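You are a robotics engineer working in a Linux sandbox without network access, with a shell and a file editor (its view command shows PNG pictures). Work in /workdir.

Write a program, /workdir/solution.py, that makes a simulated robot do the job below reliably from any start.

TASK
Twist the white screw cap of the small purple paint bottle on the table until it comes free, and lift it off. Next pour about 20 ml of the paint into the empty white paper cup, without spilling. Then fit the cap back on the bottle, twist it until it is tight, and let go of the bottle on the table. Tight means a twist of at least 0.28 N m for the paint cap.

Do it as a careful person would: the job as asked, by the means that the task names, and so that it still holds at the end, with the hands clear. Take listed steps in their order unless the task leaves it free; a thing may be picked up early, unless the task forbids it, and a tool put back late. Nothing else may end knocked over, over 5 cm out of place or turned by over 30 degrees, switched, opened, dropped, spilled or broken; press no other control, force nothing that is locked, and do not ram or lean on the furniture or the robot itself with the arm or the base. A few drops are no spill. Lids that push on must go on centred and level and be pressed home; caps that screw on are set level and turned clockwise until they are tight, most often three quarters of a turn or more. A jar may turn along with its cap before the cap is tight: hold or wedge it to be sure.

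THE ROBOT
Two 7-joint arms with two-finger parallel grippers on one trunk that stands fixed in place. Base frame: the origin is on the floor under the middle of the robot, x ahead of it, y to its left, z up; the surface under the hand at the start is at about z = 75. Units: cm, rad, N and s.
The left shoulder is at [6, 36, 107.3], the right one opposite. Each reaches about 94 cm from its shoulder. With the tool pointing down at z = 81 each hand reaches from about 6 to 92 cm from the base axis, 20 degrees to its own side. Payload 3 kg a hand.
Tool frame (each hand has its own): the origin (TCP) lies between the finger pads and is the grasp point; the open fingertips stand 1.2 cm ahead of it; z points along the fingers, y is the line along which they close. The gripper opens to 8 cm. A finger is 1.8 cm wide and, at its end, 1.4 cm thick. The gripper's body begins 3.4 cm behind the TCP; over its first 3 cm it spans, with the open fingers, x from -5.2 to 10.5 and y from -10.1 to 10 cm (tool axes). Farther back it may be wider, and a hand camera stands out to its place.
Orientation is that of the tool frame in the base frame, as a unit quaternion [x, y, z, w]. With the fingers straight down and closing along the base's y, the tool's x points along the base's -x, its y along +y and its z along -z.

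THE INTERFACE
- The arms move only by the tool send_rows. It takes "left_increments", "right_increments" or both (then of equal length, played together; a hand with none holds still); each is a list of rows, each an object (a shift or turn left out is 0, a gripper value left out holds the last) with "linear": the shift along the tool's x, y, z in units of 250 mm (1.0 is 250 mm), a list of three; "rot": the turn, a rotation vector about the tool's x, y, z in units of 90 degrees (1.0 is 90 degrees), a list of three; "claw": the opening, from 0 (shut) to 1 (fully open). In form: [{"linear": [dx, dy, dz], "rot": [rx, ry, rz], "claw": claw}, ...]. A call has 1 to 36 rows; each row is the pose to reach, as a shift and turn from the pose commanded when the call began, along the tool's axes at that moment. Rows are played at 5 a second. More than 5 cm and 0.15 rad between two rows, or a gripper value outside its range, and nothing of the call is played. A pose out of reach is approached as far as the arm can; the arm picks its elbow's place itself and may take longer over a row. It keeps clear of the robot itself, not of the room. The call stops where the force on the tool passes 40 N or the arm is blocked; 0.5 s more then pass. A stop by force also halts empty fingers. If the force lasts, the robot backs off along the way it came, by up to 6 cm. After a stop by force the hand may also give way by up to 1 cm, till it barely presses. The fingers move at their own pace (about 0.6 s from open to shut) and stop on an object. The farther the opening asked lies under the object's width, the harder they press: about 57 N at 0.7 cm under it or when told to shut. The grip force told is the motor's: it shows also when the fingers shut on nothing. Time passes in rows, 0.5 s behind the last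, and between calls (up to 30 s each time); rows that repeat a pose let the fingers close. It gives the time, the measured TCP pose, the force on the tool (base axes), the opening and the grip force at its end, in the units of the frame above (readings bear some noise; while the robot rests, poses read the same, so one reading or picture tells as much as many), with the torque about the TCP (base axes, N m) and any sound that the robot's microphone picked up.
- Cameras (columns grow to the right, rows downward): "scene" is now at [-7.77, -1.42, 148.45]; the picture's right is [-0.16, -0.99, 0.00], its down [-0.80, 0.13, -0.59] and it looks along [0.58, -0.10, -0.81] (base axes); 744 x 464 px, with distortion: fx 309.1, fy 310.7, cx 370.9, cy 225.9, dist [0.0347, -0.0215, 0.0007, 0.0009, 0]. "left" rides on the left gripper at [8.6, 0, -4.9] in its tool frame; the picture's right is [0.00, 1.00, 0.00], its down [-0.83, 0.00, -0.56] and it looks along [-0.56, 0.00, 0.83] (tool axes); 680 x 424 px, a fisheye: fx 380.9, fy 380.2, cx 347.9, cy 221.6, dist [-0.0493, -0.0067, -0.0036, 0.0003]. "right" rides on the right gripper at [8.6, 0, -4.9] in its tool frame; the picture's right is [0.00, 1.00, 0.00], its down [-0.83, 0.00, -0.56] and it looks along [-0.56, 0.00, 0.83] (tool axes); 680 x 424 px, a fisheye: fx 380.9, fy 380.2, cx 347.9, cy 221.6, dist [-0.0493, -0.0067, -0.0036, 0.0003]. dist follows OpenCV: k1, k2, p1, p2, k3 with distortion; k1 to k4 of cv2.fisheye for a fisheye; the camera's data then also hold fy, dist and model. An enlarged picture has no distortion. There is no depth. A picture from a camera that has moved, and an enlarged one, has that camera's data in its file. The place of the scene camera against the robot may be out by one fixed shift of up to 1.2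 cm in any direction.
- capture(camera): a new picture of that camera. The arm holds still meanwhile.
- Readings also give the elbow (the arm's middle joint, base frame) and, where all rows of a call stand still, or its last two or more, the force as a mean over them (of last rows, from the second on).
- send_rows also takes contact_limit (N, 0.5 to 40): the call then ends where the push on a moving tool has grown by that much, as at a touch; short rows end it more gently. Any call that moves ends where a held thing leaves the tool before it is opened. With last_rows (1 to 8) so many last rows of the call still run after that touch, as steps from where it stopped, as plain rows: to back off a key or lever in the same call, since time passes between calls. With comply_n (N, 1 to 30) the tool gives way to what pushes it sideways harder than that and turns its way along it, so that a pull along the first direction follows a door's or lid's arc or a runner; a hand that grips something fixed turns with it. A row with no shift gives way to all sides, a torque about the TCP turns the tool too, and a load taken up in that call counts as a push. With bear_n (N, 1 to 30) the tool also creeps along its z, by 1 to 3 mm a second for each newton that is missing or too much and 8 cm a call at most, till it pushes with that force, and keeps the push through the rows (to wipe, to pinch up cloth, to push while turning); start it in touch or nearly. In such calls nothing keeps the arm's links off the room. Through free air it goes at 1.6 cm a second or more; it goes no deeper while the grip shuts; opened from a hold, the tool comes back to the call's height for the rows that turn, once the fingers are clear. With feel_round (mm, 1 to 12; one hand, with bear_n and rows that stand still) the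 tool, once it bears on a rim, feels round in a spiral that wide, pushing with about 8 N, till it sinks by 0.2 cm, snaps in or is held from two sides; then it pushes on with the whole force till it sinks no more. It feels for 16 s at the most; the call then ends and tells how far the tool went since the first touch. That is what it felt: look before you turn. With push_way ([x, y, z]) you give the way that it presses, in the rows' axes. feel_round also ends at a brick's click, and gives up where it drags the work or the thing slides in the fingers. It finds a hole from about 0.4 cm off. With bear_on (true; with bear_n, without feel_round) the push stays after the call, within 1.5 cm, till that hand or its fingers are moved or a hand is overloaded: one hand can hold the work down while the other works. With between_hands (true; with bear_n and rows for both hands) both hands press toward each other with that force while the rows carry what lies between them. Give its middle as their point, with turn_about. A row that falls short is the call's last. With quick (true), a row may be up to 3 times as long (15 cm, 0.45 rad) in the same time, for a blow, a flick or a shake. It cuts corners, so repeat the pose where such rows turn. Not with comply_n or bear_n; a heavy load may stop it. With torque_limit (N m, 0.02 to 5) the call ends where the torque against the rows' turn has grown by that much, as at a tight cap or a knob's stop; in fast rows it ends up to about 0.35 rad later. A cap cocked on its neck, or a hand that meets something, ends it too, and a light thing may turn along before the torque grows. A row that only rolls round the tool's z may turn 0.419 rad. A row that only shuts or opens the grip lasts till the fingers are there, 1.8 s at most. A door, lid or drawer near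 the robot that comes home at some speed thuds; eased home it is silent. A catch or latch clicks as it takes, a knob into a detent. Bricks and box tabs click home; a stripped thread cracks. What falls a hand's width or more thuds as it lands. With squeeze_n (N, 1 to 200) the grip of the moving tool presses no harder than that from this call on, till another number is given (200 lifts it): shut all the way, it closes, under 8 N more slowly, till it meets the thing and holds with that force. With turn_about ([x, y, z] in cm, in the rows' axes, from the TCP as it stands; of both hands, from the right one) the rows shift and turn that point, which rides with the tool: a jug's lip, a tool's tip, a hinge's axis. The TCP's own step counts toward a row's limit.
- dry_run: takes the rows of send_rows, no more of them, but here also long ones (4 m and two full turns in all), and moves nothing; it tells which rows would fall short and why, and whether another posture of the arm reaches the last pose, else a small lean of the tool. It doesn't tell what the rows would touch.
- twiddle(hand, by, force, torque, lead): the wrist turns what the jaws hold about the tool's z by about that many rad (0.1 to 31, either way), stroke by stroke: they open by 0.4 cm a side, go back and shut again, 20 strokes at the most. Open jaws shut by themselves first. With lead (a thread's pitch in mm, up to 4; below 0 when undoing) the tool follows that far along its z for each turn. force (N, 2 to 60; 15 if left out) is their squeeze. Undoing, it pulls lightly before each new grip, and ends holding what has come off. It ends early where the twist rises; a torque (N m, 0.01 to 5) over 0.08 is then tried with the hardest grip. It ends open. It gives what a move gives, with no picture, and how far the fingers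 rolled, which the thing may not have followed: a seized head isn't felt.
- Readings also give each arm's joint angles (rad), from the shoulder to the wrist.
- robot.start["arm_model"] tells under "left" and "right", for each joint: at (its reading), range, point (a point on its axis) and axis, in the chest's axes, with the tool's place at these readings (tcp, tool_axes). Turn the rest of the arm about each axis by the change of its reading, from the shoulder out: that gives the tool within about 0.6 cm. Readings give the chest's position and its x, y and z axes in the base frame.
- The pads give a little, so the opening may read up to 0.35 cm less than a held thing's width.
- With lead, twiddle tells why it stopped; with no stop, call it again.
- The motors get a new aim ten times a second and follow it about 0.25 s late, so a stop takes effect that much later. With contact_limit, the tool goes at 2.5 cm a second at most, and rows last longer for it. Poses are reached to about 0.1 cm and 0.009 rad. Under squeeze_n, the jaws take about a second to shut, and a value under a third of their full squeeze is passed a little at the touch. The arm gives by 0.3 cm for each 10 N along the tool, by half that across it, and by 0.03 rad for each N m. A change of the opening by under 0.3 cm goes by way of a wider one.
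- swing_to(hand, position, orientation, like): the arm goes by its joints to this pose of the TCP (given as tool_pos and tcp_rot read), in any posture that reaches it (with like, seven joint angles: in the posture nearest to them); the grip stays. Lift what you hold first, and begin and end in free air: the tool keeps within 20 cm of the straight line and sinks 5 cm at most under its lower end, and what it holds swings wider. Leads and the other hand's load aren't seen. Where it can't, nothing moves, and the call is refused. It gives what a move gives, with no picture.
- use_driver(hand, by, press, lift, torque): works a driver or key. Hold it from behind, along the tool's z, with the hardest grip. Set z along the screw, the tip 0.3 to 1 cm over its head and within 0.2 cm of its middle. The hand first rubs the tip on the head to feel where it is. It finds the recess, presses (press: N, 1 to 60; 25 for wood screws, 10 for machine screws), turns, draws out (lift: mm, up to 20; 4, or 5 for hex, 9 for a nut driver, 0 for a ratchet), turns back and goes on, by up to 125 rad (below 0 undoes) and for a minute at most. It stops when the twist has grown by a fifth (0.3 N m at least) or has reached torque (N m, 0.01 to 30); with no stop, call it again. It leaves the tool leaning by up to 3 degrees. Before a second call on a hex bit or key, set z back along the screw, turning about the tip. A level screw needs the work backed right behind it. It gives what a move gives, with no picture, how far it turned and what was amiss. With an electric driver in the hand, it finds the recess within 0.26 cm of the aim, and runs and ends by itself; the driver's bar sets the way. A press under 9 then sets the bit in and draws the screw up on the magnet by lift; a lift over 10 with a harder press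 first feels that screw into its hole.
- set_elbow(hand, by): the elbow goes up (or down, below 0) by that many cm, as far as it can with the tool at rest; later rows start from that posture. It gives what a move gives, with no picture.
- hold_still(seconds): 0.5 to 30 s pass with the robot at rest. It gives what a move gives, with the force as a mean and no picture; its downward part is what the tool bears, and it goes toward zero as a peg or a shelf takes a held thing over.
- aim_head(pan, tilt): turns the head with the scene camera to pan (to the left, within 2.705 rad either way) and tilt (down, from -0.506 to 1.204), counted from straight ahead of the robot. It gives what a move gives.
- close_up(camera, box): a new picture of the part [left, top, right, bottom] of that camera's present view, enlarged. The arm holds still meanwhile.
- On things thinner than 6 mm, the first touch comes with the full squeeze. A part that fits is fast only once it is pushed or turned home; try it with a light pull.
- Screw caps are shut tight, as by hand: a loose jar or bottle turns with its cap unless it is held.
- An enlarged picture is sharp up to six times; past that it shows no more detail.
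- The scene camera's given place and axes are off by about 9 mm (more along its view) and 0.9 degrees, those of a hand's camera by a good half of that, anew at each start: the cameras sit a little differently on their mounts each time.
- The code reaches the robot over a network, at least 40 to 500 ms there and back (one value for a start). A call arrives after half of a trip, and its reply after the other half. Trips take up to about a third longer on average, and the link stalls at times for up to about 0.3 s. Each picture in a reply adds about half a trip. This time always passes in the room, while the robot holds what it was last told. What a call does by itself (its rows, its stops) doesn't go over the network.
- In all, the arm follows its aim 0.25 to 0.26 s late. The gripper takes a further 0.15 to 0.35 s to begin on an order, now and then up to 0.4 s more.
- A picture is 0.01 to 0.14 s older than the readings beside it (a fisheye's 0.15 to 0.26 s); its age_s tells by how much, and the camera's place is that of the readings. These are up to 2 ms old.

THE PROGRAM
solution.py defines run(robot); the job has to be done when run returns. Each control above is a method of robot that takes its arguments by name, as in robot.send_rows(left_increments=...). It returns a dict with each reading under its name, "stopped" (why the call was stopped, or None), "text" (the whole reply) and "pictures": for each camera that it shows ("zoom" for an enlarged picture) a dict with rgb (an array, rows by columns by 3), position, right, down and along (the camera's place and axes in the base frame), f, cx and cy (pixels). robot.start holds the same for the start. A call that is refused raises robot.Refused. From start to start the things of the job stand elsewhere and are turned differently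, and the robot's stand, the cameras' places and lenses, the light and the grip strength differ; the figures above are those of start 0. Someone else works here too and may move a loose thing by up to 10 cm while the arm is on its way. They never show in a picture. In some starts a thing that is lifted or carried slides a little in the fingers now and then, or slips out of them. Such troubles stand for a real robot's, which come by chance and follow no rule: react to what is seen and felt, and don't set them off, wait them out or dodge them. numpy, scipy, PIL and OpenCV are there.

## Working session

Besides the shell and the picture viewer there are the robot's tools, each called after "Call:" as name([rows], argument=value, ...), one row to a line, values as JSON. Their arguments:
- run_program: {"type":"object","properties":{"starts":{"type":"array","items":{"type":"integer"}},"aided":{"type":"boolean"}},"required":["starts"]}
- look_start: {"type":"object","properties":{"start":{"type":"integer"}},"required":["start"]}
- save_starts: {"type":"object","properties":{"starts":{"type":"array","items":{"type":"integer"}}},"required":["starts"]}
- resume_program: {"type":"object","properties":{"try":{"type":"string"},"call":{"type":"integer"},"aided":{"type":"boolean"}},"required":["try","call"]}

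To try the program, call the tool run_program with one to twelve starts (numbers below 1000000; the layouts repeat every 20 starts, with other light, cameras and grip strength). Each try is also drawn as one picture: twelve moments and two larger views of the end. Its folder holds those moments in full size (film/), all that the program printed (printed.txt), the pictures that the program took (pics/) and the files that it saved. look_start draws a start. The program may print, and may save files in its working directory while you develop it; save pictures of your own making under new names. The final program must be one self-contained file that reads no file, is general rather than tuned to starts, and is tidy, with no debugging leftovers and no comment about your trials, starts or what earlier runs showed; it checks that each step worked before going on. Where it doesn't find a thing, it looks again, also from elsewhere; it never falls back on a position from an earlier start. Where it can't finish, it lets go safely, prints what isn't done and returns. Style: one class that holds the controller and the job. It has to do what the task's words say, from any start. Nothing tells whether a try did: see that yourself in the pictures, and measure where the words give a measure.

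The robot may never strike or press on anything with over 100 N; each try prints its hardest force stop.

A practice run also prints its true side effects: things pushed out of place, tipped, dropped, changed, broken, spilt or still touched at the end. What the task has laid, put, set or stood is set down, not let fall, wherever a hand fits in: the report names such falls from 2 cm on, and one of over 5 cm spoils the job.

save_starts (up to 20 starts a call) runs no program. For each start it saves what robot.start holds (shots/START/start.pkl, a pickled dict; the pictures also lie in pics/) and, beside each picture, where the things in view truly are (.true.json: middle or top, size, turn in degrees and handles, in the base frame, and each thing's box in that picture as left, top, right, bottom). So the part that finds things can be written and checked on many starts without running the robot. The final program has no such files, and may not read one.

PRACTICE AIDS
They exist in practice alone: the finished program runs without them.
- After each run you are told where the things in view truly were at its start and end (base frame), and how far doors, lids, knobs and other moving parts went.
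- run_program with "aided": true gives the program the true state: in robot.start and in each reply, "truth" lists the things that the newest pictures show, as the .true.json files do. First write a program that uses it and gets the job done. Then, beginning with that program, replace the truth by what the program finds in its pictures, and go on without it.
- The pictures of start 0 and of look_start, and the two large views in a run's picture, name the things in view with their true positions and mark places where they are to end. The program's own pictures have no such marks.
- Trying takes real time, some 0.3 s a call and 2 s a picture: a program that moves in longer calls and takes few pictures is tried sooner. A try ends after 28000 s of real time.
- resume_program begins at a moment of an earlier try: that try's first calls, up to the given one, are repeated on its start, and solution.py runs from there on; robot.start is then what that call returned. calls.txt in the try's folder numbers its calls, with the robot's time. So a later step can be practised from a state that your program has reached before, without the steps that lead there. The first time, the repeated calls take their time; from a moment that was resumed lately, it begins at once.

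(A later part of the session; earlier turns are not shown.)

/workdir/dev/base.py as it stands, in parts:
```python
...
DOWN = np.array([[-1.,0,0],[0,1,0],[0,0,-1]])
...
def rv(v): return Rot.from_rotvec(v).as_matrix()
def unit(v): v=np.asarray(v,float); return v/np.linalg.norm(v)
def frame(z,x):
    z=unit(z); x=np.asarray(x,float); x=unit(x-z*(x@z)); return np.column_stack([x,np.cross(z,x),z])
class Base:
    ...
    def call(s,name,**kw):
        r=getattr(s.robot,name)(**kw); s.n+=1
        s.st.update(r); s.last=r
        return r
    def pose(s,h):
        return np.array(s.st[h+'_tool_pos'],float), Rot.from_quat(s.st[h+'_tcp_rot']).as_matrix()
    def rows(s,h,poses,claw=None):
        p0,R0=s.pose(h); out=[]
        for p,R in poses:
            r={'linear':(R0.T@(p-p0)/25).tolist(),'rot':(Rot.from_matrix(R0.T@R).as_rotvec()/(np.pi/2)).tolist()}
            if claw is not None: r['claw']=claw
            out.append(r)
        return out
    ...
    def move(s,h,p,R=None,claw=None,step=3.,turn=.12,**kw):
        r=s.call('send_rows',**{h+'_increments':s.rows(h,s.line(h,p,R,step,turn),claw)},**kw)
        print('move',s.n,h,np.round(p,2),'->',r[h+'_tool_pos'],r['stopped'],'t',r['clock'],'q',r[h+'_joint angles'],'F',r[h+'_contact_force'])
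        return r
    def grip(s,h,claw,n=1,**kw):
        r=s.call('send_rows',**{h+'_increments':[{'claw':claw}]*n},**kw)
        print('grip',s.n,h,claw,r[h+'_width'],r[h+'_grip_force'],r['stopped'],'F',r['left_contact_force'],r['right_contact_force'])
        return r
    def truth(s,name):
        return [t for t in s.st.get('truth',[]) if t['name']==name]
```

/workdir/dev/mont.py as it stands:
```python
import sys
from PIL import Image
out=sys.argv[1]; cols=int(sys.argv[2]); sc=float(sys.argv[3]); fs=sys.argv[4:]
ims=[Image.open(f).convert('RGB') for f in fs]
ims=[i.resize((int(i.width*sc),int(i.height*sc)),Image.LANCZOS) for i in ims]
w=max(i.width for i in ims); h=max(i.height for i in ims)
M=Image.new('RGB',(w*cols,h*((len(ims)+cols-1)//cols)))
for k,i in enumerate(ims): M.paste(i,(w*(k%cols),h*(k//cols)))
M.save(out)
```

View /workdir/dev/v.png

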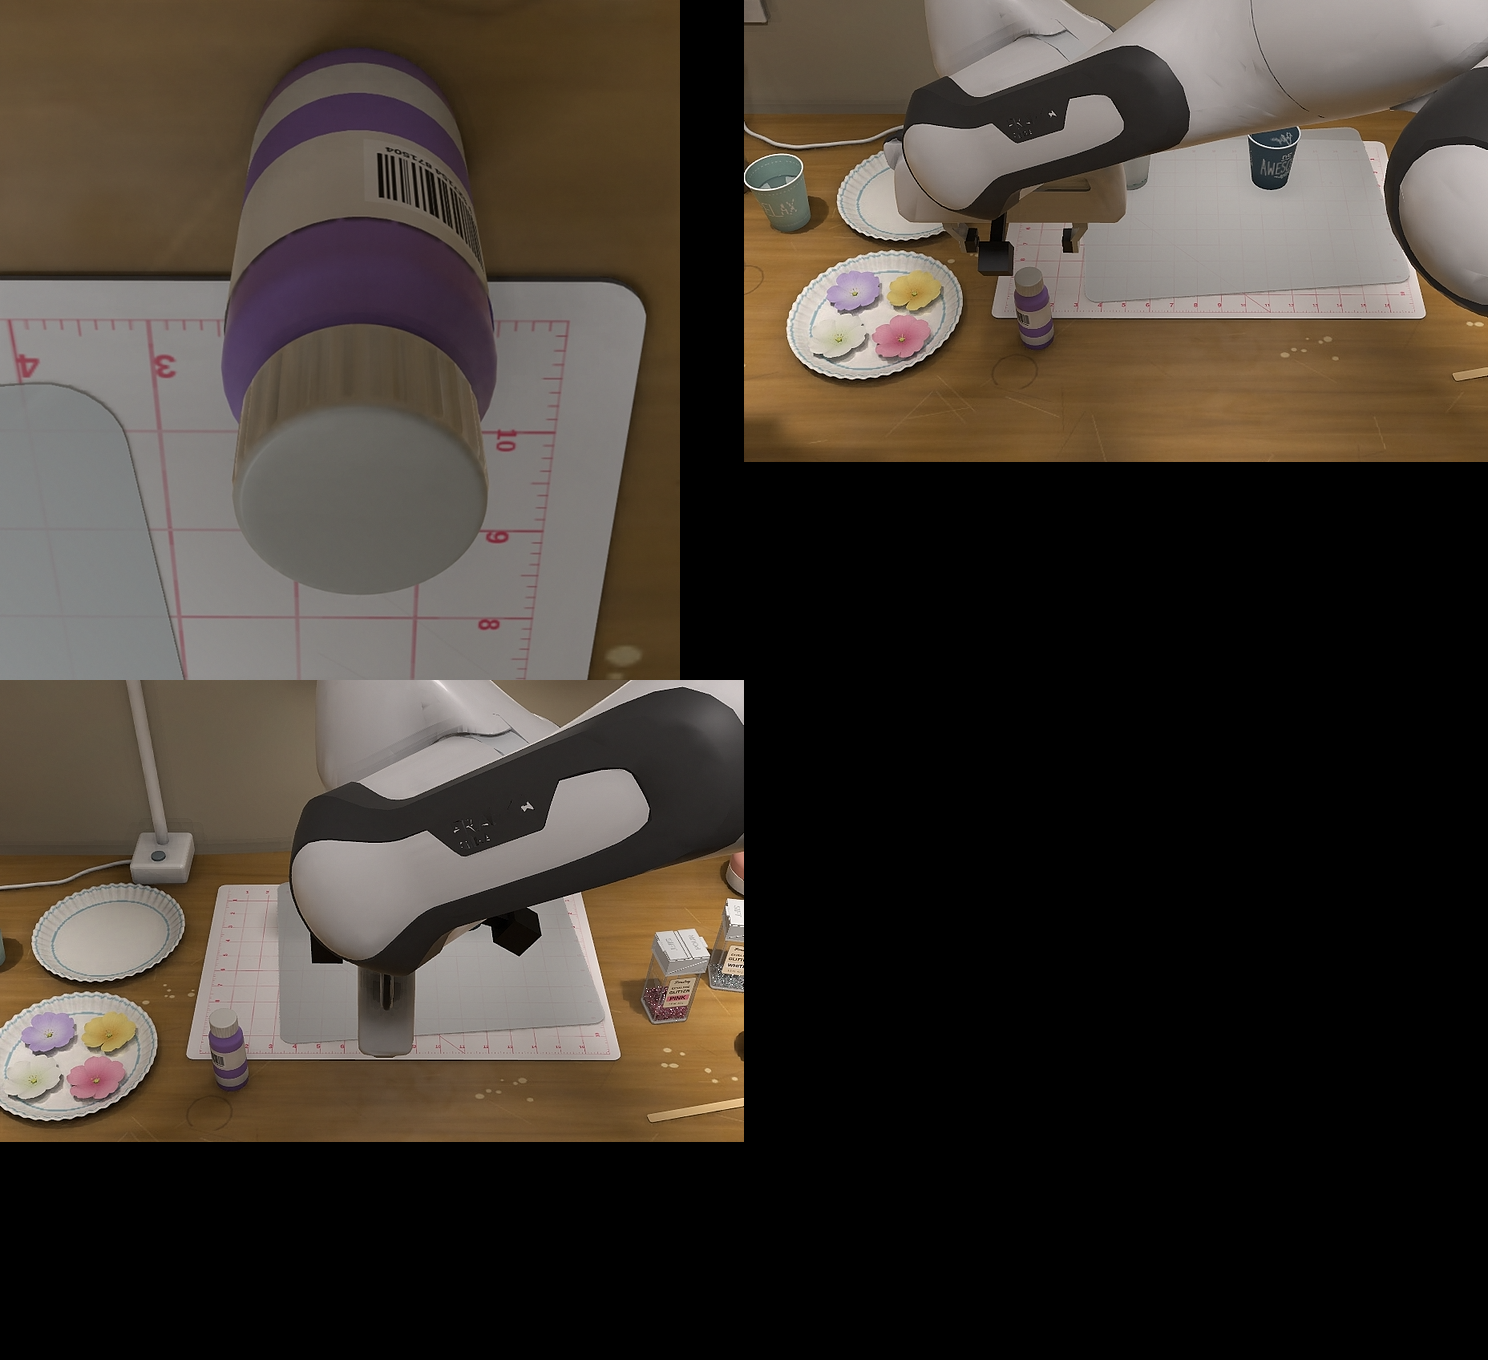

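```bash
cd /workdir && cat > dev/kin.py <<'E'
import numpy as np, pickle
from scipy.spatial.transform import Rotation as Rot
from base import *
D=pickle.load(open('/workdir/shots/0/start.pkl','rb')); AM=D['arm_model']; CH=np.array([0,0,107.31])
def rod(a,t):
    K=np.array([[0,-a[2],a[1]],[a[2],0,-a[0]],[-a[1],a[0],0]]); return np.eye(3)+np.sin(t)*K+(1-np.cos(t))*K@K
class Arm:
    def __init__(s,h):
        m=AM[h]; s.at=np.array(m['at']); s.rng=np.array(m['range']); s.pt=np.array(m['point'])+CH
        s.ax=np.array([unit(a) for a in m['axis']]); s.tcp=np.array(m['tcp'])+CH; s.R=np.array(m['tool_axes']).T
    def fk(s,q):
        R=np.eye(3); t=np.zeros(3); P=[];A=[]
        for i in range(7):
            P.append(R@s.pt[i]+t); A.append(R@s.ax[i])
            Ri=rod(s.ax[i],q[i]-s.at[i]); t=t+R@(s.pt[i]-Ri@s.pt[i]); R=R@Ri
        return R@s.tcp+t,R@s.R,np.array(P),np.array(A)
    def ik(s,p,R,q,it=60,k=0.1):
        q=np.array(q,float); mid=s.rng.mean(1); half=(s.rng[:,1]-s.rng[:,0])/2
        for n in range(it):
            p0,R0,P,A=s.fk(q)
            e=np.r_[(p-p0)/30,Rot.from_matrix(R@R0.T).as_rotvec()]
            J=np.vstack([np.cross(A,p0-P).T/30,A.T])
            Ji=J.T@np.linalg.inv(J@J.T+1e-3*np.eye(6))
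            g=-((q-mid)/half)**5*k*(n<it-8)
            dq=Ji@e+(np.eye(7)-Ji@J)@g
            dq*=min(1,.3/(abs(dq).max()+1e-9))
            q=np.clip(q+dq,s.rng[:,0],s.rng[:,1])
        return q,np.linalg.norm(e),np.minimum(q-s.rng[:,0],s.rng[:,1]-q)
    def path(s,q,p,R,n=15):
        p0,R0,_,_=s.fk(q); w=Rot.from_matrix(R0.T@R).as_rotvec(); E=0; M=9
        for k in range(1,n+1):
            q,e,m=s.ik(p0+(p-p0)*k/n,R0@rv(w*k/n),q,it=16,k=.5); E=max(E,e); M=min(M,m.min())
        return q,E,M
E
cat > dev/k1.py <<'E'
from kin import *
L=Arm('left')
for H in ([50,0,89],[45,0,89],[55,0,89],[50,-10,89],[50,10,89],[50,0,95]):
  for az in (-110,-90,-70,-50,-30,-10,10):
    a=np.radians(az); R=frame([np.cos(a),np.sin(a),0],[0,0,-1])
    q,e,m=L.path(L.at,np.array(H,float),R)
    _,_,P,_=L.fk(q)
    print(H,az,q,'err %.3f margin %.2f'%(e,m),'elbow',P[3].round(0),'wrist',P[5].round(0))
E
cd dev && python3 k1.py
```

```text
[50, 0, 89] -110 [ 0.489  0.65  -0.193  2.045  1.609  1.682 -2.685] err 0.000 margin 0.29 elbow [ 29.  25. 128.] wrist [53. 21. 97.]
[50, 0, 89] -90 [ 0.573  0.534 -0.219  2.274  1.968  1.541 -2.782] err 0.000 margin 0.24 elbow [ 26.  25. 130.] wrist [47. 21. 97.]
[50, 0, 89] -70 [ 0.531  0.441 -0.076  2.431  2.368  1.397 -2.93 ] err 0.000 margin 0.20 elbow [ 24.  26. 132.] wrist [41. 19. 98.]
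[50, 0, 89] -50 [ 2.391 -1.728 -2.055  2.496 -0.542 -0.576 -1.581] err 0.803 margin 0.00 elbow [33. 52. 99.] wrist [31. 14. 89.]
[50, 0, 89] -30 [ 2.091  1.728 -1.065  2.509  0.56  -0.576  1.522] err 1.045 margin 0.00 elbow [-3.  6. 98.] wrist [33. 17. 88.]
[50, 0, 89] -10 [-0.994 -1.681  2.14   2.365  0.997 -0.576  0.997] err 0.151 margin 0.00 elbow [-5.  6. 99.] wrist [31. 11. 84.]
[50, 0, 89] 10 [-0.743 -1.728  1.931  2.39   0.24   0.128  1.786] err 0.156 margin 0.00 elbow [-11.  10.  99.] wrist [27.  3. 92.]
[45, 0, 89] -110 [ 0.582  0.574 -0.246  2.203  1.644  1.685 -2.757] err 0.000 margin 0.24 elbow [ 27.  25. 130.] wrist [49. 21. 97.]
[45, 0, 89] -90 [ 0.656  0.466 -0.256  2.417  2.011  1.56  -2.847] err 0.000 margin 0.20 elbow [ 24.  25. 132.] wrist [42. 21. 97.]
[45, 0, 89] -70 [ 0.438  0.379  0.061  2.558  2.402  1.403 -3.02 ] err 0.000 margin 0.16 elbow [ 23.  27. 134.] wrist [37. 19. 98.]
[45, 0, 89] -50 [ 2.349 -1.728 -2.13   2.623 -0.552 -0.576 -1.69 ] err 0.965 margin 0.00 elbow [32. 53. 98.] wrist [26. 15. 89.]
[45, 0, 89] -30 [ 2.28   1.728 -1.008  2.608  0.601 -0.576  1.57 ] err 0.984 margin 0.00 elbow [-9.  8. 98.] wrist [29. 17. 89.]
[45, 0, 89] -10 [-0.828 -1.666  2.198  2.437  1.164 -0.516  0.902] err 0.097 margin 0.00 elbow [-10.   9.  99.] wrist [26. 10. 84.]
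[45, 0, 89] 10 [-0.581 -1.728  1.971  2.473  0.224  0.207  1.812] err 0.106 margin 0.00 elbow [-16.  13.  99.] wrist [22.  4. 91.]
[55, 0, 89] -110 [ 0.391  0.736 -0.124  1.873  1.57   1.668 -2.607] err 0.000 margin 0.33 elbow [ 32.  27. 125.] wrist [58. 21. 97.]
[55, 0, 89] -90 [ 0.469  0.607 -0.152  2.12   1.919  1.508 -2.718] err 0.000 margin 0.29 elbow [ 29.  26. 129.] wrist [51. 21. 97.]
[55, 0, 89] -70 [ 0.523  0.513 -0.111  2.29   2.327  1.372 -2.857] err 0.000 margin 0.25 elbow [ 26.  25. 131.] wrist [46. 19. 97.]
[55, 0, 89] -50 [ 2.434 -1.728 -2.001  2.354 -0.554 -0.576 -1.472] err 0.652 margin 0.00 elbow [34. 50. 99.] wrist [36. 12. 89.]
[55, 0, 89] -30 [ 1.849  1.62  -1.033  2.427  0.522 -0.576  1.262] err 1.090 margin 0.00 elbow [  4.   4. 102.] wrist [37. 20. 87.]
[55, 0, 89] -10 [-1.14  -1.717  2.077  2.269  0.877 -0.576  1.068] err 0.188 margin 0.00 elbow [-0.  5. 99.] wrist [36. 11. 85.]
[55, 0, 89] 10 [-0.906 -1.728  1.886  2.289  0.269  0.068  1.749] err 0.198 margin 0.00 elbow [ -7.   7. 100.] wrist [31.  3. 92.]
[50, -10, 89] -110 [ 0.507  0.714 -0.019  1.905  1.702  1.51  -2.622] err 0.000 margin 0.31 elbow [ 30.  23. 126.] wrist [53. 11. 97.]
[50, -10, 89] -90 [ 0.558  0.599 -0.004  2.116  2.086  1.353 -2.772] err 0.000 margin 0.27 elbow [ 27.  23. 129.] wrist [47. 11. 97.]
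[50, -10, 89] -70 [ 0.612  0.527  0.043  2.246  2.535  1.251 -2.953] err 0.000 margin 0.24 elbow [ 25.  22. 130.] wrist [41.  9. 98.]
[50, -10, 89] -50 [ 2.734 -1.728 -1.948  2.28  -0.473 -0.576 -1.554] err 0.932 margin 0.00 elbow [37. 41. 99.] wrist [31.  4. 90.]
[50, -10, 89] -30 [ 2.074  1.728 -1.148  2.239  0.608 -0.576  1.327] err 0.637 margin 0.00 elbow [-2.  5. 99.] wrist [35.  7. 87.]
[50, -10, 89] -10 [-0.855 -1.728  1.949  2.161  0.988 -0.162  1.109] err 0.275 margin 0.00 elbow [-8.  8. 99.] wrist [28. -2. 88.]
[50, -10, 89] 10 [-0.851 -1.728  1.829  2.102 -0.029  0.338  1.924] err 0.057 margin 0.00 elbow [ -8.   8. 100.] wrist [28. -6. 93.]
[50, 10, 89] -110 [ 0.411  0.632 -0.317  2.108  1.463  1.819 -2.748] err 0.000 margin 0.28 elbow [ 30.  28. 128.] wrist [54. 31. 97.]
[50, 10, 89] -90 [ 0.543  0.527 -0.416  2.352  1.804  1.71  -2.806] err 0.000 margin 0.22 elbow [ 27.  27. 131.] wrist [47. 31. 97.]
[50, 10, 89] -70 [ 0.559  0.414 -0.343  2.543  2.177  1.567 -2.896] err 0.000 margin 0.18 elbow [ 24.  28. 133.] wrist [41. 29. 98.]
[50, 10, 89] -50 [ 2.04  -1.728 -2.163  2.642 -0.658 -0.576 -1.534] err 0.570 margin 0.00 elbow [26. 60. 98.] wrist [31. 22. 88.]
[50, 10, 89] -30 [ 1.923  1.472 -0.841  2.886  0.556 -0.576  1.302] err 1.499 margin 0.00 elbow [  1.   4. 105.] wrist [25. 31. 90.]
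[50, 10, 89] -10 [-0.98  -1.728  2.168  2.633  0.693 -0.576  1.483] err 0.478 margin 0.00 elbow [-5.  7. 98.] wrist [30. 21. 88.]
[50, 10, 89] 10 [-0.724 -1.728  2.138  2.566  0.823 -0.074  1.39 ] err 0.210 margin 0.00 elbow [-12.  11.  98.] wrist [26. 13. 88.]
[50, 0, 95] -110 [ 0.573  0.514 -0.284  2.104  1.62   1.703 -2.599] err 0.000 margin 0.31 elbow [ 26.  26. 131.] wrist [ 53.  21. 103.]
[50, 0, 95] -90 [ 0.679  0.38  -0.324  2.333  1.961  1.511 -2.684] err 0.000 margin 0.26 elbow [ 22.  26. 134.] wrist [ 46.  21. 103.]
[50, 0, 95] -70 [ 0.577  0.266 -0.11   2.481  2.356  1.304 -2.844] err 0.000 margin 0.22 elbow [ 20.  28. 136.] wrist [ 40.  19. 103.]
[50, 0, 95] -50 [ 2.392 -1.728 -1.912  2.603 -0.362 -0.576 -1.635] err 0.784 margin 0.00 elbow [ 34.  51. 100.] wrist [29. 13. 95.]
[50, 0, 95] -30 [ 1.866  1.1   -0.941  2.687  0.459 -0.576  0.874] err 1.111 margin 0.00 elbow [  4.   5. 117.] wrist [28. 19. 91.]
[50, 0, 95] -10 [-0.971 -1.57   2.016  2.481  0.782 -0.576  1.075] err 0.104 margin 0.00 elbow [ -6.   6. 104.] wrist [31. 11. 91.]
[50, 0, 95] 10 [-0.747 -1.728  1.852  2.444  0.361  0.093  1.57 ] err 0.082 margin 0.00 elbow [-11.   9. 100.] wrist [27.  4. 95.]
```

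```bash
cd /workdir && cat >> dev/base.py <<'E'
    def T(s,name):
        t=s.truth(name); return [(x['centre'],x['yaw'],x['tilt'])+tuple((k,v) for k,v in x.items() if k not in('name','centre','yaw','tilt','size','foot_top_z')) for x in t]
    def err(s,h,p,R):
        p0,R0=s.pose(h); return np.asarray(p)-p0, Rot.from_matrix(R@R0.T).as_rotvec()
    def fine(s,h,p,R,**kw):
        s.move(h,p,R,**kw); print('   e0',*s.err(h,p,R))
        s.call('hold_still',seconds=1); print('   e1',*s.err(h,p,R))
        for k in range(2):
            s.call('send_rows',**{h+'_increments':s.rows(h,[(np.asarray(p,float),R)]*3)}); print('   e2',*s.err(h,p,R))
    def zoom(s,cam,p,half,pic=None):
        c=s.call('capture',camera=cam)['pictures'][cam] if pic is None else pic
        d=np.asarray(p)-c['position']; x,y,z=d@c['right'],d@c['down'],d@c['along']
        r=np.hypot(x,y); k=np.arctan2(r,z)/r if cam!='scene' else 1/z
        u,v=c['cx']+c['f']*x*k,c['cy']+c['f']*y*k
        s.call('close_up',camera=cam,box=[int(u-half*1.6),int(v-half),int(u+half*1.6),int(v+half)]); return c
def brief(r): return '\n'.join(l for l in r['text'].split('\n') if not any(w in l for w in('chest','head pan','elbow')))
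E
cat > dev/e2.py <<'E'
def run(robot):
    s=Base(robot)
    b=np.array(s.truth('paint bottle')[0]['centre'])
    s.call('aim_head',pan=0.,tilt=0.75)
    RB=frame([0,-1,0],[0,0,-1]); H=np.array([48,0,88.])
    s.move('left',[45,42,103])
    s.fine('right',[b[0],b[1],92],DOWN)
    s.fine('right',[b[0],b[1],83.9],DOWN,claw=.6,step=1.5)
    s.grip('right',0,squeeze_n=30); s.grip('right',0,n=3)
    s.move('right',[b[0],b[1],86],DOWN,step=1)
    s.fine('right',H+[0,0,4.9],DOWN,step=2)
    s.fine('left',H+[0,12,0],RB)
    c=s.zoom('scene',H,40); print(s.T('paint bottle'),s.T('paint cap'))
    s.call('capture',camera='left'); s.call('capture',camera='right')
    s.fine('left',H,RB,step=1.5)
    s.grip('left',0,squeeze_n=40); r=s.grip('left',0,n=3); print(brief(r))
    s.call('capture',camera='left'); s.call('capture',camera='right')
    s.zoom('scene',H,40,c); print(s.T('paint bottle'),s.T('paint cap'))
    print('N',s.n)
    r=s.call('twiddle',hand='right',by=-15,force=40,torque=1.0,lead=-3); print(brief(r))
    s.zoom('scene',H,40,c); print(s.T('paint bottle'),s.T('paint cap'))
    p,R=s.pose('right'); s.move('right',p+[0,0,5],R,step=.5,contact_limit=5)
    s.call('capture',camera='right')
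    s.zoom('scene',H,40,c); print(s.T('paint bottle'),s.T('paint cap'))
    for t in (5,5,5,10,10,10,30,30,30,30):
        r=s.call('hold_still',seconds=t); print(t,r['left_mean force'],r['right_mean force'])
E
cat dev/base.py dev/e2.py > solution.py
```

```text
(no output)
```

Call:
run_program(starts=[0], aided=true)

```text
start 0: the program ran to its end; ended at 243 s after 49 calls; force stops 0; side effects: paint purple is still touched; paint purple/cap is still touched; picture: runs/003_start0/film.png
truly, at the start (base frame, cm): paint bottle middle [57.4, 15.2, 79.4], turned 109.0 degrees; paper cup middle [82.5, 6.8, 78.8], turned 58.0 degrees; lamp head middle [81.0, -7.5, 120.6], turned to 0.0 degrees (shut -40.0, open 40.0); paint cap middle [57.4, 15.2, 83.4], turned 109.0 degrees; fabric blossom middle [56.8, 28.8, 75.6], turned -65.0 degrees; fabric blossom middle [56.9, 35.4, 75.6], turned -90.0 degrees; paper plate middle [60.0, 32.2, 75.8], turned -90.0 degrees; sifting flap middle [67.3, -30.0, 84.7], turned to -0.0 degrees (shut 0.0, open 100.0); fabric blossom middle [63.3, 28.9, 75.6], turned -15.0 degrees; fabric blossom middle [63.2, 35.3, 75.6], turned -40.0 degrees; pouring flap middle [67.7, -32.5, 84.7], turned to -0.0 degrees (shut 0.0, open 100.0); craft mat middle [75.1, -2.4, 75.1], turned -90.0 degrees; paper cup middle [82.6, -10.2, 78.8], turned -90.0 degrees; frosted plastic sheet middle [77.5, -5.7, 75.2], turned -85.0 degrees; glitter shaker middle [67.5, -31.2, 79.7], turned -82.0 degrees; sifting flap middle [72.7, -38.3, 84.7], turned to -0.0 degrees (shut 0.0, open 100.0)
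truly, at the end (base frame, cm): paint bottle middle [48.0, -0.6, 88.4], turned 126.0 degrees; paper cup middle [82.5, 6.8, 78.8], turned 58.0 degrees; paint cap middle [48.0, -0.6, 98.3], turned -167.0 degrees; craft mat middle [75.1, -2.4, 75.1], turned -90.0 degrees; frosted plastic sheet middle [77.5, -5.7, 75.2], turned -85.0 degrees; craft stick middle [53.5, -32.0, 75.1], turned -78.0 degrees; sifting flap middle [67.3, -30.0, 84.7], turned to -0.0 degrees (shut 0.0, open 100.0); paper plate middle [60.0, 32.2, 75.8], turned -90.0 degrees; paper cup middle [82.6, -10.2, 78.8], turned -90.0 degrees; glitter shaker middle [67.5, -31.2, 79.7], turned -82.0 degrees; pouring flap middle [67.7, -32.5, 84.7], turned to -0.0 degrees (shut 0.0, open 100.0); fabric blossom middle [56.9, 35.4, 75.6], turned -90.0 degrees; lamp head middle [81.0, -7.5, 120.6], turned to 0.0 degrees (shut -40.0, open 40.0); fabric blossom middle [63.2, 35.3, 75.6], turned -40.0 degrees; paper cup middle [60.0, -41.5, 78.6], turned -90.0 degrees
truly, parts that move: lamp head turns from -40 (shut) to 40 (open) degrees: 0 at the start, 0 to 0 on the way, 0 at the end; sifting flap turns from 0 (shut) to 100 (open) degrees: -0 at the start, -0 to -0 on the way, -0 at the end; pouring flap turns from 0 (shut) to 100 (open) degrees: -0 at the start, -0 to -0 on the way, -0 at the end; sifting flap turns from 0 (shut) to 100 (open) degrees: -0 at the start, -0 to -0 on the way, -0 at the end; sifting flap turns from 0 (shut) to 100 (open) degrees: -0 at the start, -0 to -0 on the way, -0 at the end; lamp button slides from 0 (shut) to 3 (open) mm: -0 at the start, -0 to -0 on the way, -0 at the end; kitchen scale tare button slides from 0 (shut) to 2 (open) mm: -0 at the start, -0 to -0 on the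 way, -0 at the end
9 q [2.456, -1.021, -2.07, 2.286, 1.478, 0.726, -2.946] F [0.4, -0.4, 0.1]
   e0 [-0.09  0.06  0.17] [ 0.     0.    -0.004]
   e1 [-0.12  0.02  0.16] [ 0.     0.    -0.004]
   e2 [ 0.05 -0.08 -0.04] [ 0.     0.    -0.004]
   e2 [ 0.04  0.03 -0.08] [-0.     0.     0.004]
grip 30 left 0 3.26 37.4 None F [1.8, -0.4, -0.4] [-0.9, 0.1, 0.5]
grip 31 left 0 3.26 37.8 None F [0.6, -1.0, 0.7] [-0.3, -0.9, -0.4]
clock: 44.3
left_tool_pos: [48.01, -0.02, 88.04]
left_tcp_rot: [0.501, 0.499, -0.501, 0.499]
left_contact_force: [0.6, -1.0, 0.7]
left_mean force: [1.18, -0.58, 0.01]
left_ft_torque: [0.0, 0.01, 0.02]
left_width: 3.26
left_grip_force: 37.8
left_joint angles: [2.452, -1.016, -2.068, 2.29, 1.468, 0.728, -2.934]
right_tool_pos: [48.05, -0.08, 92.87]
right_tcp_rot: [0.0, 1.0, 0.001, -0.001]
right_contact_force: [-0.3, -0.9, -0.4]
right_mean force: [-0.96, 0.22, -0.87]
right_ft_torque: [0.01, 0.03, 0.01]
right_width: 2.63
right_grip_force: 28.0
right_joint angles: [0.548, 0.211, 0.161, 2.197, -0.047, 0.737, 0.74]
left joints allow a turn about the tool's z of: [0.698, -4.887]
[([48.0, -0.1, 88.4], 109.0, 0)] [([48.0, -0.1, 92.4], 109.0, 0)]
N 34
clock: 69.6
left_tool_pos: [48.01, -0.07, 88.05]
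left_tcp_rot: [0.501, 0.499, -0.501, 0.499]
left_contact_force: [-0.1, 0.3, -0.7]
left_ft_torque: [-0.04, -0.01, 0.04]
left_width: 3.15
left_grip_force: 33.1
left_joint angles: [2.452, -1.019, -2.066, 2.29, 1.468, 0.726, -2.934]
right_tool_pos: [48.07, -0.53, 93.87]
right_tcp_rot: [0.706, 0.708, 0.003, 0.001]
right_contact_force: [-0.1, -0.4, -0.2]
right_ft_torque: [0.01, 0.05, 0.0]
right_width: 2.59
right_grip_force: 33.7
right_joint angles: [-0.459, 0.482, 1.201, 2.175, -0.602, 0.869, -3.602]
fingers rolled: -7.854
strokes: 3
stopped: it has come off its thread and is still held
[([48.0, -0.6, 88.4], 126.0, 0)] [([48.1, -0.6, 93.4], -167.0, 1)]
move 37 right [48.07 -0.53 98.87] -> [48.02, -0.53, 98.79] None t 72.3 q [-0.648, 0.653, 1.477, 2.121, -0.757, 1.084, -3.499] F [-0.4, -0.2, -0.4]
[([48.0, -0.6, 88.4], 126.0, 0)] [([48.0, -0.6, 98.3], -167.0, 1)]
5 [0.04, 0.02, 0.04] [0.01, 0.0, -0.13]
5 [0.06, -0.05, -0.04] [-0.02, 0.04, -0.03]
5 [-0.11, 0.15, -0.03] [0.02, 0.09, 0.0]
10 [-0.01, 0.01, 0.0] [0.09, 0.01, -0.02]
10 [0.0, 0.02, 0.05] [-0.01, 0.04, -0.03]
10 [-0.04, -0.03, 0.07] [0.0, 0.0, -0.09]
30 [-0.01, -0.03, -0.01] [-0.01, -0.04, -0.01]
30 [0.03, -0.02, 0.04] [-0.03, -0.01, -0.05]
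30 [0.02, 0.05, 0.0] [0.03, 0.03, -0.04]
30 [0.04, 0.01, -0.01] [0.05, 0.02, 0.0]
```

```bash
cd /workdir && head -32 runs/003_start0/printed.txt | cut -c1-220; ls runs/003_start0/pics | grep png | tr '\n' ' '; python3 dev/mont.py dev/v.png 3 0.8 $(ls runs/003_start0/pics/*.png | grep -v 000_ | grep -v scene)
```

```text
move 2 left [ 45  42 103] -> [44.66, 41.97, 103.02] None t 2.8 q [-0.045, -0.431, -0.106, 2.623, -0.052, 0.949, -0.113] F [0.2, -0.7, 0.2]
move 3 right [57.4 15.2 92. ] -> [57.55, 15.11, 92.06] None t 5.3 q [0.67, 0.716, 0.147, 1.412, -0.113, 1.025, 0.843] F [1.0, -0.5, -0.7]
   e0 [-0.15  0.09 -0.06] [0.002 0.    0.002]
   e1 [-0.13  0.09 -0.1 ] [0. 0. 0.]
   e2 [ 0.04 -0.02  0.01] [0. 0. 0.]
   e2 [ 0.05 -0.02  0.02] [0. 0. 0.]
move 7 right [57.4 15.2 83.9] -> [57.34, 15.22, 83.87] None t 11.0 q [0.681, 0.833, 0.133, 1.431, -0.127, 0.887, 0.852] F [-0.5, 0.4, -0.2]
   e0 [ 0.06 -0.02  0.03] [0. 0. 0.]
   e1 [ 0.08 -0.02  0.04] [0. 0. 0.]
   e2 [-0.01  0.   -0.03] [0. 0. 0.]
   e2 [-0.03 -0.01  0.05] [0. 0. 0.]
grip 11 right 0 2.63 27.9 None F [0.0, -0.4, -0.2] [-0.5, 0.1, -0.3]
grip 12 right 0 2.63 28.3 None F [-0.3, -0.4, -0.5] [-0.5, 0.9, 0.8]
move 13 right [57.4 15.2 86. ] -> [57.41, 15.28, 85.94] None t 19.3 q [0.679, 0.801, 0.136, 1.429, -0.122, 0.92, 0.85] F [-0.5, 0.3, -0.2]
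move 14 right [48.   0.  92.9] -> [48.01, 0.09, 92.97] None t 21.9 q [0.55, 0.211, 0.161, 2.194, -0.049, 0.74, 0.744] F [0.1, 0.5, -1.2]
   e0 [-0.01 -0.09 -0.07] [0. 0. 0.]
   e1 [-0.01 -0.1  -0.07] [0. 0. 0.]
   e2 [ 0.1   0.   -0.07] [0. 0. 0.]
   e2 [-0.08  0.1   0.09] [0. 0. 0.]
move 18 left [48. 12. 88.] -> [48.39, 11.96, 88.06] None t 30.0 q [2.204, -0.867, -2.14, 2.405, 1.246, 0.925, -2.806] F [-0.2, 0.6, -0.2]
   e0 [-0.39  0.04 -0.06] [-0.002  0.     0.002]
   e1 [-0.38  0.07 -0.06] [-0.001 -0.001  0.001]
   e2 [ 0.   -0.03 -0.05] [ 0.    -0.002  0.002]
   e2 [ 0.09 -0.04  0.04] [-0.001 -0.001  0.001]
[([48.1, -0.1, 88.4], 109.0, 0)] [([48.1, -0.1, 92.4], 109.0, 0)]
move 26 left [48.  0. 88.] -> [48.09, -0.06, 87.83] None t 36.9 q [2.456, -1.021, -2.07, 2.286, 1.478, 0.726, -2.946] F [0.4, -0.4, 0.1]
   e0 [-0.09  0.06  0.17] [ 0.     0.    -0.004]
   e1 [-0.12  0.02  0.16] [ 0.     0.    -0.004]
   e2 [ 0.05 -0.08 -0.04] [ 0.     0.    -0.004]
   e2 [ 0.04  0.03 -0.08] [-0.     0.     0.004]
grip 30 left 0 3.26 37.4 None F [1.8, -0.4, -0.4] [-0.9, 0.1, 0.5]
grip 31 left 0 3.26 37.8 None F [0.6, -1.0, 0.7] [-0.3, -0.9, -0.4]
000_left.png 000_right.png 000_scene.png 027_scene.png 028_zoom.png 029_left.png 030_right.png 038_left.png 039_right.png 040_zoom.png 044_zoom.png 046_right.png 047_zoom.png 
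```

View /workdir/dev/v.png

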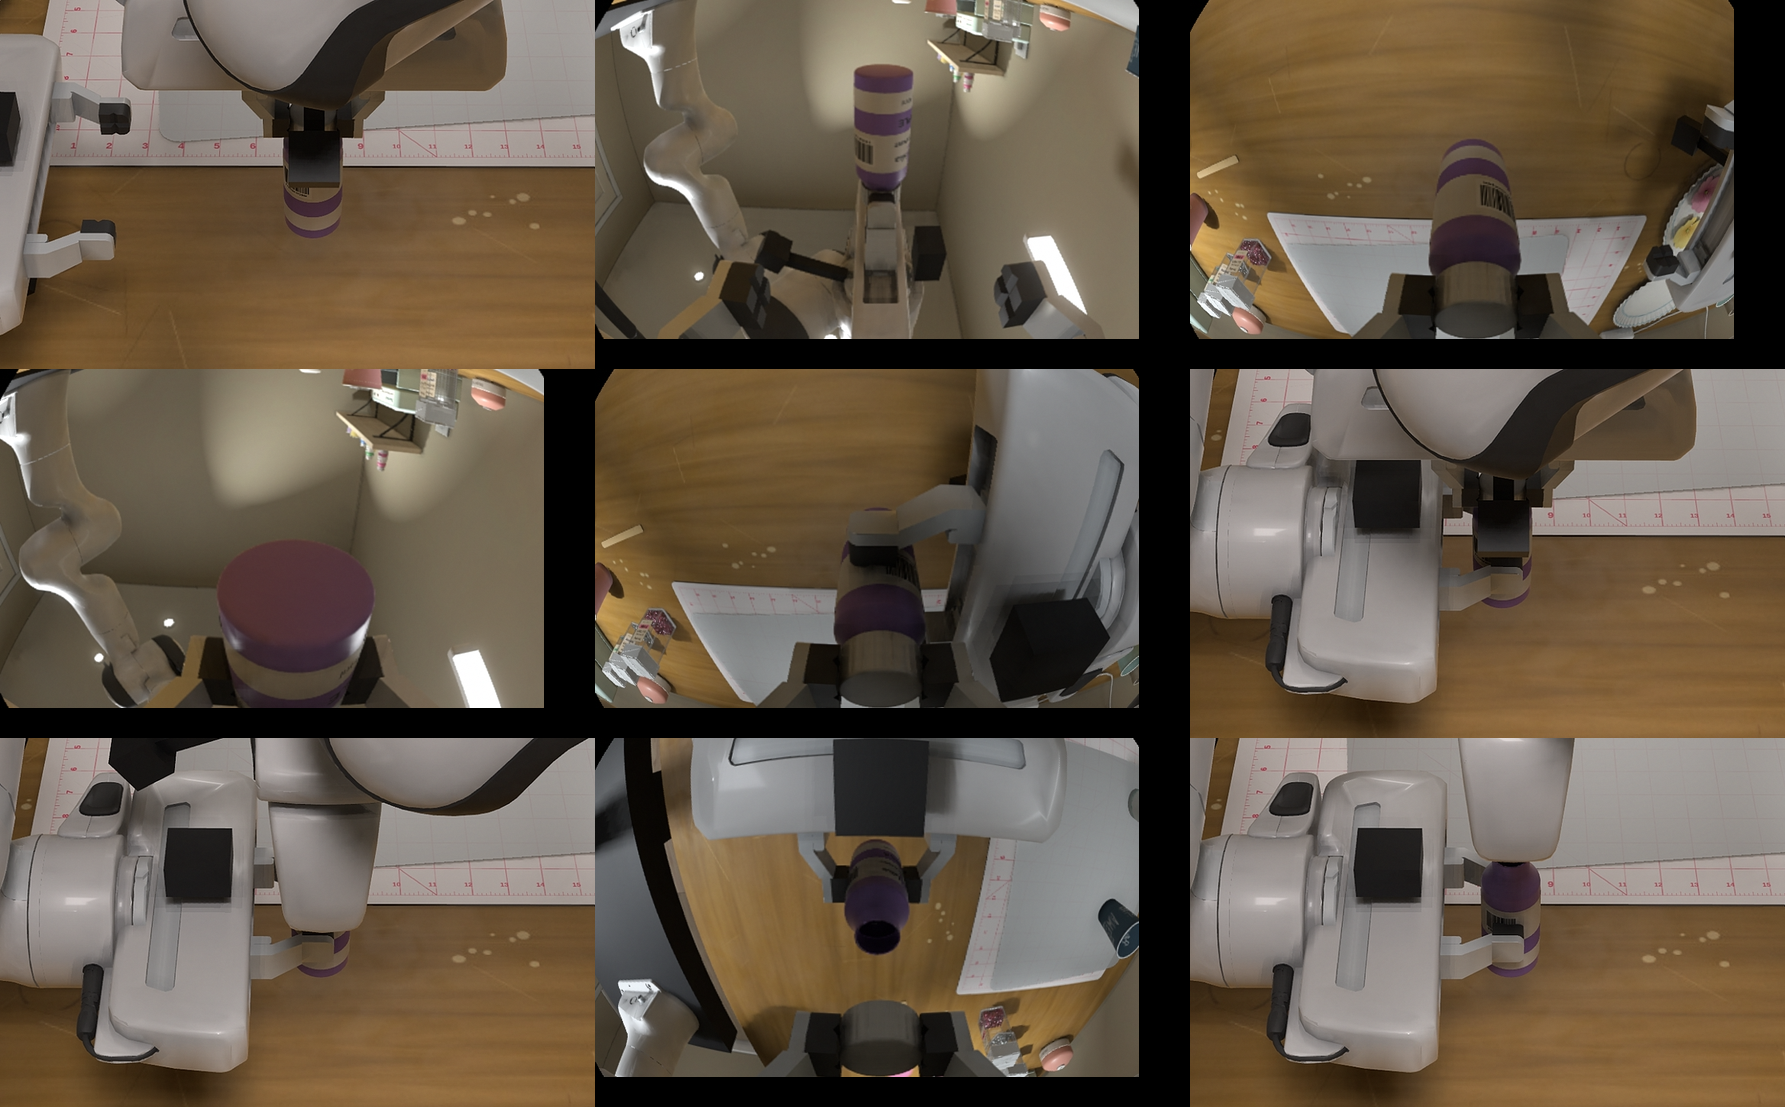

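```bash
cd /workdir && cat > dev/e3.py <<'E'
def run(robot):
    s=Base(robot)
    C=np.array([82.5,6.8,82.4])
    p,R=s.pose('right'); s.move('right',p+[0,-12,2],R)
    a=np.radians(70); hd=np.array([np.cos(a),np.sin(a),0]); t=np.radians(52)
    RV=frame(hd*np.sin(t)+[0,0,-np.cos(t)],[0,0,1])
    cam=C-hd*10+[0,0,19]
    s.move('right',cam-RV@[8.6,0,-4.9],RV)
    c=s.zoom('right',C-[0,0,1],68); print(s.T('paper cup'))
    a=np.radians(-65); hd=np.array([np.cos(a),np.sin(a),0]); R0=frame(hd,[0,0,-1]); ax=np.cross([0,0,1],hd)
    lip=np.array([-4.8,0,1.6])
    def pp(deg):
        t=np.radians(deg); R=rv(ax*t)@R0
        return C-hd*.7+[0,0,1.2+2.35/np.tan(t)+.6/np.sin(t)]-R@lip,R
    p,R=s.pose('left'); s.move('left',p+[0,4,5],R)
    s.move('left',*pp(25),step=2,turn=.06)
    s.move('left',*pp(40),step=1,turn=.04)
    s.call('capture',camera='right')
    print('N',s.n)
    r=s.call('hold_still',seconds=30); print(r['left_mean force'])
    for d in range(48,86,4):
        s.move('left',*pp(d),step=1,turn=.02)
        s.zoom('right',C-[0,0,1],68,c)
        r=s.call('hold_still',seconds=20); print(d,r['left_mean force'],[l for l in r['text'].split('\n') if not l.startswith(('left','right','chest','head'))])
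        s.zoom('right',C-[0,0,1],68,c); print(s.T('paper cup'),s.T('paint bottle'))
    s.move('left',*pp(40),step=1,turn=.06)
    s.zoom('right',C-[0,0,1],68,c)
    r=s.call('hold_still',seconds=30); print(r['left_mean force'])
E
cat dev/base.py dev/e3.py > solution.py
```

```text
(no output)
```

Call:
resume_program(try="003_start0", call=39, aided=true)

```text
start 0: the program ran to its end; ended at 372 s after 52 calls; force stops 0; side effects: paint purple tipped; paint purple is still touched; paint purple/cap is still touched; picture: runs/004_start0/film.png
truly, at the start (base frame, cm): paint bottle middle [57.4, 15.2, 79.4], turned 109.0 degrees; paper cup middle [82.5, 6.8, 78.8], turned 58.0 degrees; lamp head middle [81.0, -7.5, 120.6], turned to 0.0 degrees (shut -40.0, open 40.0); paint cap middle [57.4, 15.2, 83.4], turned 109.0 degrees; fabric blossom middle [56.8, 28.8, 75.6], turned -65.0 degrees; fabric blossom middle [56.9, 35.4, 75.6], turned -90.0 degrees; paper plate middle [60.0, 32.2, 75.8], turned -90.0 degrees; sifting flap middle [67.3, -30.0, 84.7], turned to -0.0 degrees (shut 0.0, open 100.0); fabric blossom middle [63.3, 28.9, 75.6], turned -15.0 degrees; fabric blossom middle [63.2, 35.3, 75.6], turned -40.0 degrees; pouring flap middle [67.7, -32.5, 84.7], turned to -0.0 degrees (shut 0.0, open 100.0); craft mat middle [75.1, -2.4, 75.1], turned -90.0 degrees; paper cup middle [82.6, -10.2, 78.8], turned -90.0 degrees; frosted plastic sheet middle [77.5, -5.7, 75.2], turned -85.0 degrees; glitter shaker middle [67.5, -31.2, 79.7], turned -82.0 degrees; sifting flap middle [72.7, -38.3, 84.7], turned to -0.0 degrees (shut 0.0, open 100.0)
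truly, at the end (base frame, cm): paint bottle middle [80.5, 10.8, 84.7], turned 158.0 degrees; paper cup middle [82.5, 6.8, 78.8], turned 58.0 degrees; paint cap middle [77.5, -3.9, 91.7], turned 168.0 degrees; paper cup middle [82.6, -10.2, 78.8], turned -90.0 degrees; frosted plastic sheet middle [77.5, -5.7, 75.2], turned -85.0 degrees; craft mat middle [75.1, -2.4, 75.1], turned -90.0 degrees; jar lid middle [95.1, -6.5, 82.5], turned -93.0 degrees; lamp button middle [91.3, 28.0, 78.3], slid to -0.0 (shut 0.0, open 0.3); glaze jar middle [95.1, -6.5, 78.9], turned -93.0 degrees; paper plate middle [79.5, 32.2, 75.8], turned -90.0 degrees; fabric blossom middle [63.3, 28.9, 75.6], turned -15.0 degrees; sifting flap middle [67.3, -30.0, 84.7], turned to -0.0 degrees (shut 0.0, open 100.0); lamp head middle [81.0, -7.5, 120.6], turned to 0.0 degrees (shut -40.0, open 40.0); paper plate middle [60.0, 32.2, 75.8], turned -90.0 degrees; fabric blossom middle [56.8, 28.8, 75.6], turned -65.0 degrees; pouring flap middle [67.7, -32.5, 84.7], turned to -0.0 degrees (shut 0.0, open 100.0)
truly, parts that move: lamp head turns from -40 (shut) to 40 (open) degrees: 0 at the start, 0 to 0 on the way, 0 at the end; sifting flap turns from 0 (shut) to 100 (open) degrees: -0 at the start, -0 to -0 on the way, -0 at the end; pouring flap turns from 0 (shut) to 100 (open) degrees: -0 at the start, -0 to -0 on the way, -0 at the end; sifting flap turns from 0 (shut) to 100 (open) degrees: -0 at the start, -0 to -0 on the way, -0 at the end; sifting flap turns from 0 (shut) to 100 (open) degrees: -0 at the start, -0 to -0 on the way, -0 at the end; lamp button slides from 0 (shut) to 3 (open) mm: -0 at the start, -0 to -0 on the way, -0 at the end; kitchen scale tare button slides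 from 0 (shut) to 2 (open) mm: -0 at the start, -0 to -0 on the way, -0 at the end
8.8], -90.0, 0)] [([80.4, 11.2, 84.3], 164.0, 52)]
move 18 left [80.14 11.85 84.55] -> [80.14, 11.93, 84.56] None t 161.9 q [2.855, -1.038, -2.44, 1.491, -0.148, 0.442, -0.983] F [0.3, 0.6, -0.2]
56 [-0.03, 0.0, -0.63] ['clock: 182.6']
[([82.5, 6.8, 78.8], 58.0, 0), ([82.6, -10.2, 78.8], -90.0, 0)] [([80.4, 11.4, 84.3], 167.0, 55)]
move 22 left [80.11 11.93 84.64] -> [80.09, 11.9, 84.64] None t 184.0 q [2.861, -1.044, -2.431, 1.456, -0.293, 0.517, -0.853] F [0.0, 0.2, -0.2]
60 [-0.03, 0.0, -0.68] ['clock: 204.7']
[([82.5, 6.8, 78.8], 58.0, 0), ([82.6, -10.2, 78.8], -90.0, 0)] [([80.3, 11.4, 84.4], 170.0, 60)]
move 26 left [80.08 11.98 84.75] -> [80.08, 11.96, 84.81] None t 206.2 q [2.857, -1.059, -2.405, 1.415, -0.414, 0.599, -0.757] F [-0.2, 0.0, -0.6]
64 [-0.02, 0.04, -0.63] ['clock: 226.9']
[([82.5, 6.8, 78.8], 58.0, 0), ([82.6, -10.2, 78.8], -90.0, 0)] [([80.3, 11.4, 84.5], 173.0, 64)]
move 30 left [80.07 12.01 84.88] -> [80.06, 12.03, 84.88] None t 228.4 q [2.859, -1.079, -2.377, 1.372, -0.527, 0.691, -0.674] F [-0.3, -0.1, -1.2]
68 [-0.02, -0.04, -0.71] ['clock: 249.0']
[([82.5, 6.8, 78.8], 58.0, 0), ([82.6, -10.2, 78.8], -90.0, 0)] [([80.3, 11.6, 84.6], 178.0, 68)]
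move 34 left [80.07 12.02 85.03] -> [80.13, 11.98, 85.0] None t 250.5 q [2.857, -1.11, -2.334, 1.319, -0.632, 0.785, -0.611] F [-0.2, -0.6, -0.5]
72 [0.04, 0.01, -0.68] ['clock: 271.2']
[([82.5, 6.8, 78.8], 58.0, 0), ([82.6, -10.2, 78.8], -90.0, 0)] [([80.3, 11.5, 84.7], -179.0, 71)]
move 38 left [80.07 12.01 85.2 ] -> [79.98, 12.01, 85.26] None t 272.7 q [2.859, -1.154, -2.264, 1.25, -0.747, 0.927, -0.555] F [-0.1, 0.0, -1.0]
76 [-0.02, -0.01, -0.69] ['clock: 293.4']
[([82.5, 6.8, 78.8], 58.0, 0), ([82.6, -10.2, 78.8], -90.0, 0)] [([80.2, 11.6, 84.9], -174.0, 76)]
move 42 left [80.09 11.97 85.37] -> [80.17, 11.91, 85.33] None t 294.9 q [2.859, -1.218, -2.173, 1.176, -0.887, 1.047, -0.504] F [0.1, -0.2, -0.4]
80 [0.0, 0.0, -0.57] ['clock: 315.6']
[([82.5, 6.8, 78.8], 58.0, 0), ([82.6, -10.2, 78.8], -90.0, 0)] [([80.4, 11.5, 84.9], -169.0, 79)]
move 46 left [80.12 11.91 85.54] -> [80.08, 11.86, 85.49] None t 317.1 q [2.859, -1.307, -2.035, 1.1, -1.066, 1.208, -0.459] F [0.1, -0.5, 0.3]
84 [0.02, -0.02, -0.49] ['clock: 337.8']
[([82.5, 6.8, 78.8], 58.0, 0), ([82.6, -10.2, 78.8], -90.0, 0)] [([80.2, 11.5, 85.1], -164.0, 84)]
move 50 left [80.38 11.34 84.69] -> [80.28, 11.38, 84.71] None t 341.1 q [2.491, -1.588, -1.876, 1.478, -1.021, 0.471, -0.689] F [-1.0, -0.4, -0.9]
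[-0.05, -0.01, -0.4]
```

```bash
cd /workdir && head -13 runs/004_start0/printed.txt | cut -c1-220; ls runs/004_start0/pics | grep png | tr '\n' ' '; python3 dev/mont.py dev/v.png 4 0.62 $(ls runs/004_start0/pics/*right.png | tail -2) $(ls runs/004_start0/pics/*zoom.png | tail -22 | head -1) $(ls runs/004_start0/pics/*zoom.png | tail -9)
```

```text
move 1 right [ 48.05 -12.54 100.77] -> [48.09, -12.59, 100.7] None t 74.1 q [-1.122, 0.829, 1.773, 2.318, -0.883, 1.208, -3.573] F [0.5, 0.1, -0.6]
move 2 right [78.59 -3.94 91.61] -> [77.36, -4.18, 92.04] None t 76.9 q [-0.621, 1.717, 1.527, 1.524, -1.347, 0.7, -3.637] F [0.4, -0.9, -0.6]
[([82.5, 6.8, 78.8], 58.0, 0), ([82.6, -10.2, 78.8], -90.0, 0)]
move 5 left [48.    3.9  93.03] -> [47.91, 4.09, 93.01] None t 78.3 q [2.271, -0.862, -1.962, 2.402, 1.436, 0.792, -2.819] F [-0.4, 0.1, -0.8]
move 6 left [80.73 10.59 86.39] -> [80.87, 10.39, 86.45] None t 82.5 q [2.756, -1.129, -2.264, 1.496, 0.902, 0.347, -2.061] F [-0.3, 1.0, -1.4]
move 7 left [80.38 11.34 84.69] -> [80.34, 11.28, 84.79] None t 84.5 q [2.859, -1.037, -2.423, 1.527, 0.571, 0.318, -1.644] F [-0.5, 0.2, -0.1]
N 8
[-0.05, -0.05, -0.67]
move 10 left [80.24 11.64 84.5 ] -> [80.34, 11.69, 84.39] None t 117.3 q [2.857, -1.04, -2.438, 1.518, 0.164, 0.354, -1.271] F [0.9, 0.4, -0.7]
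48 [0.04, 0.04, -0.68] ['clock: 138.2']
[([82.5, 6.8, 78.8], 58.0, 0), ([82.6, -10.2, 78.8], -90.0, 0)] [([80.6, 11.1, 84.3], 162.0, 48)]
move 14 left [80.19 11.76 84.5 ] -> [80.1, 11.71, 84.47] None t 139.7 q [2.866, -1.028, -2.452, 1.515, 0.017, 0.384, -1.126] F [0.4, 0.0, -1.1]
52 [0.0, -0.09, -0.69] ['clock: 160.4']
048_zoom.png 052_right.png 053_zoom.png 058_right.png 062_zoom.png 065_zoom.png 067_zoom.png 070_zoom.png 072_zoom.png 075_zoom.png 077_zoom.png 080_zoom.png 082_zoom.png 085_zoom.png 087_zoom.png 090_zoom.png 092_zoom.png 095_zoom.png 097_zoom.png 100_zoom.png 102_zoom.png 105_zoom.png 107_zoom.png 110_zoom.png 112_zoom.png 
```

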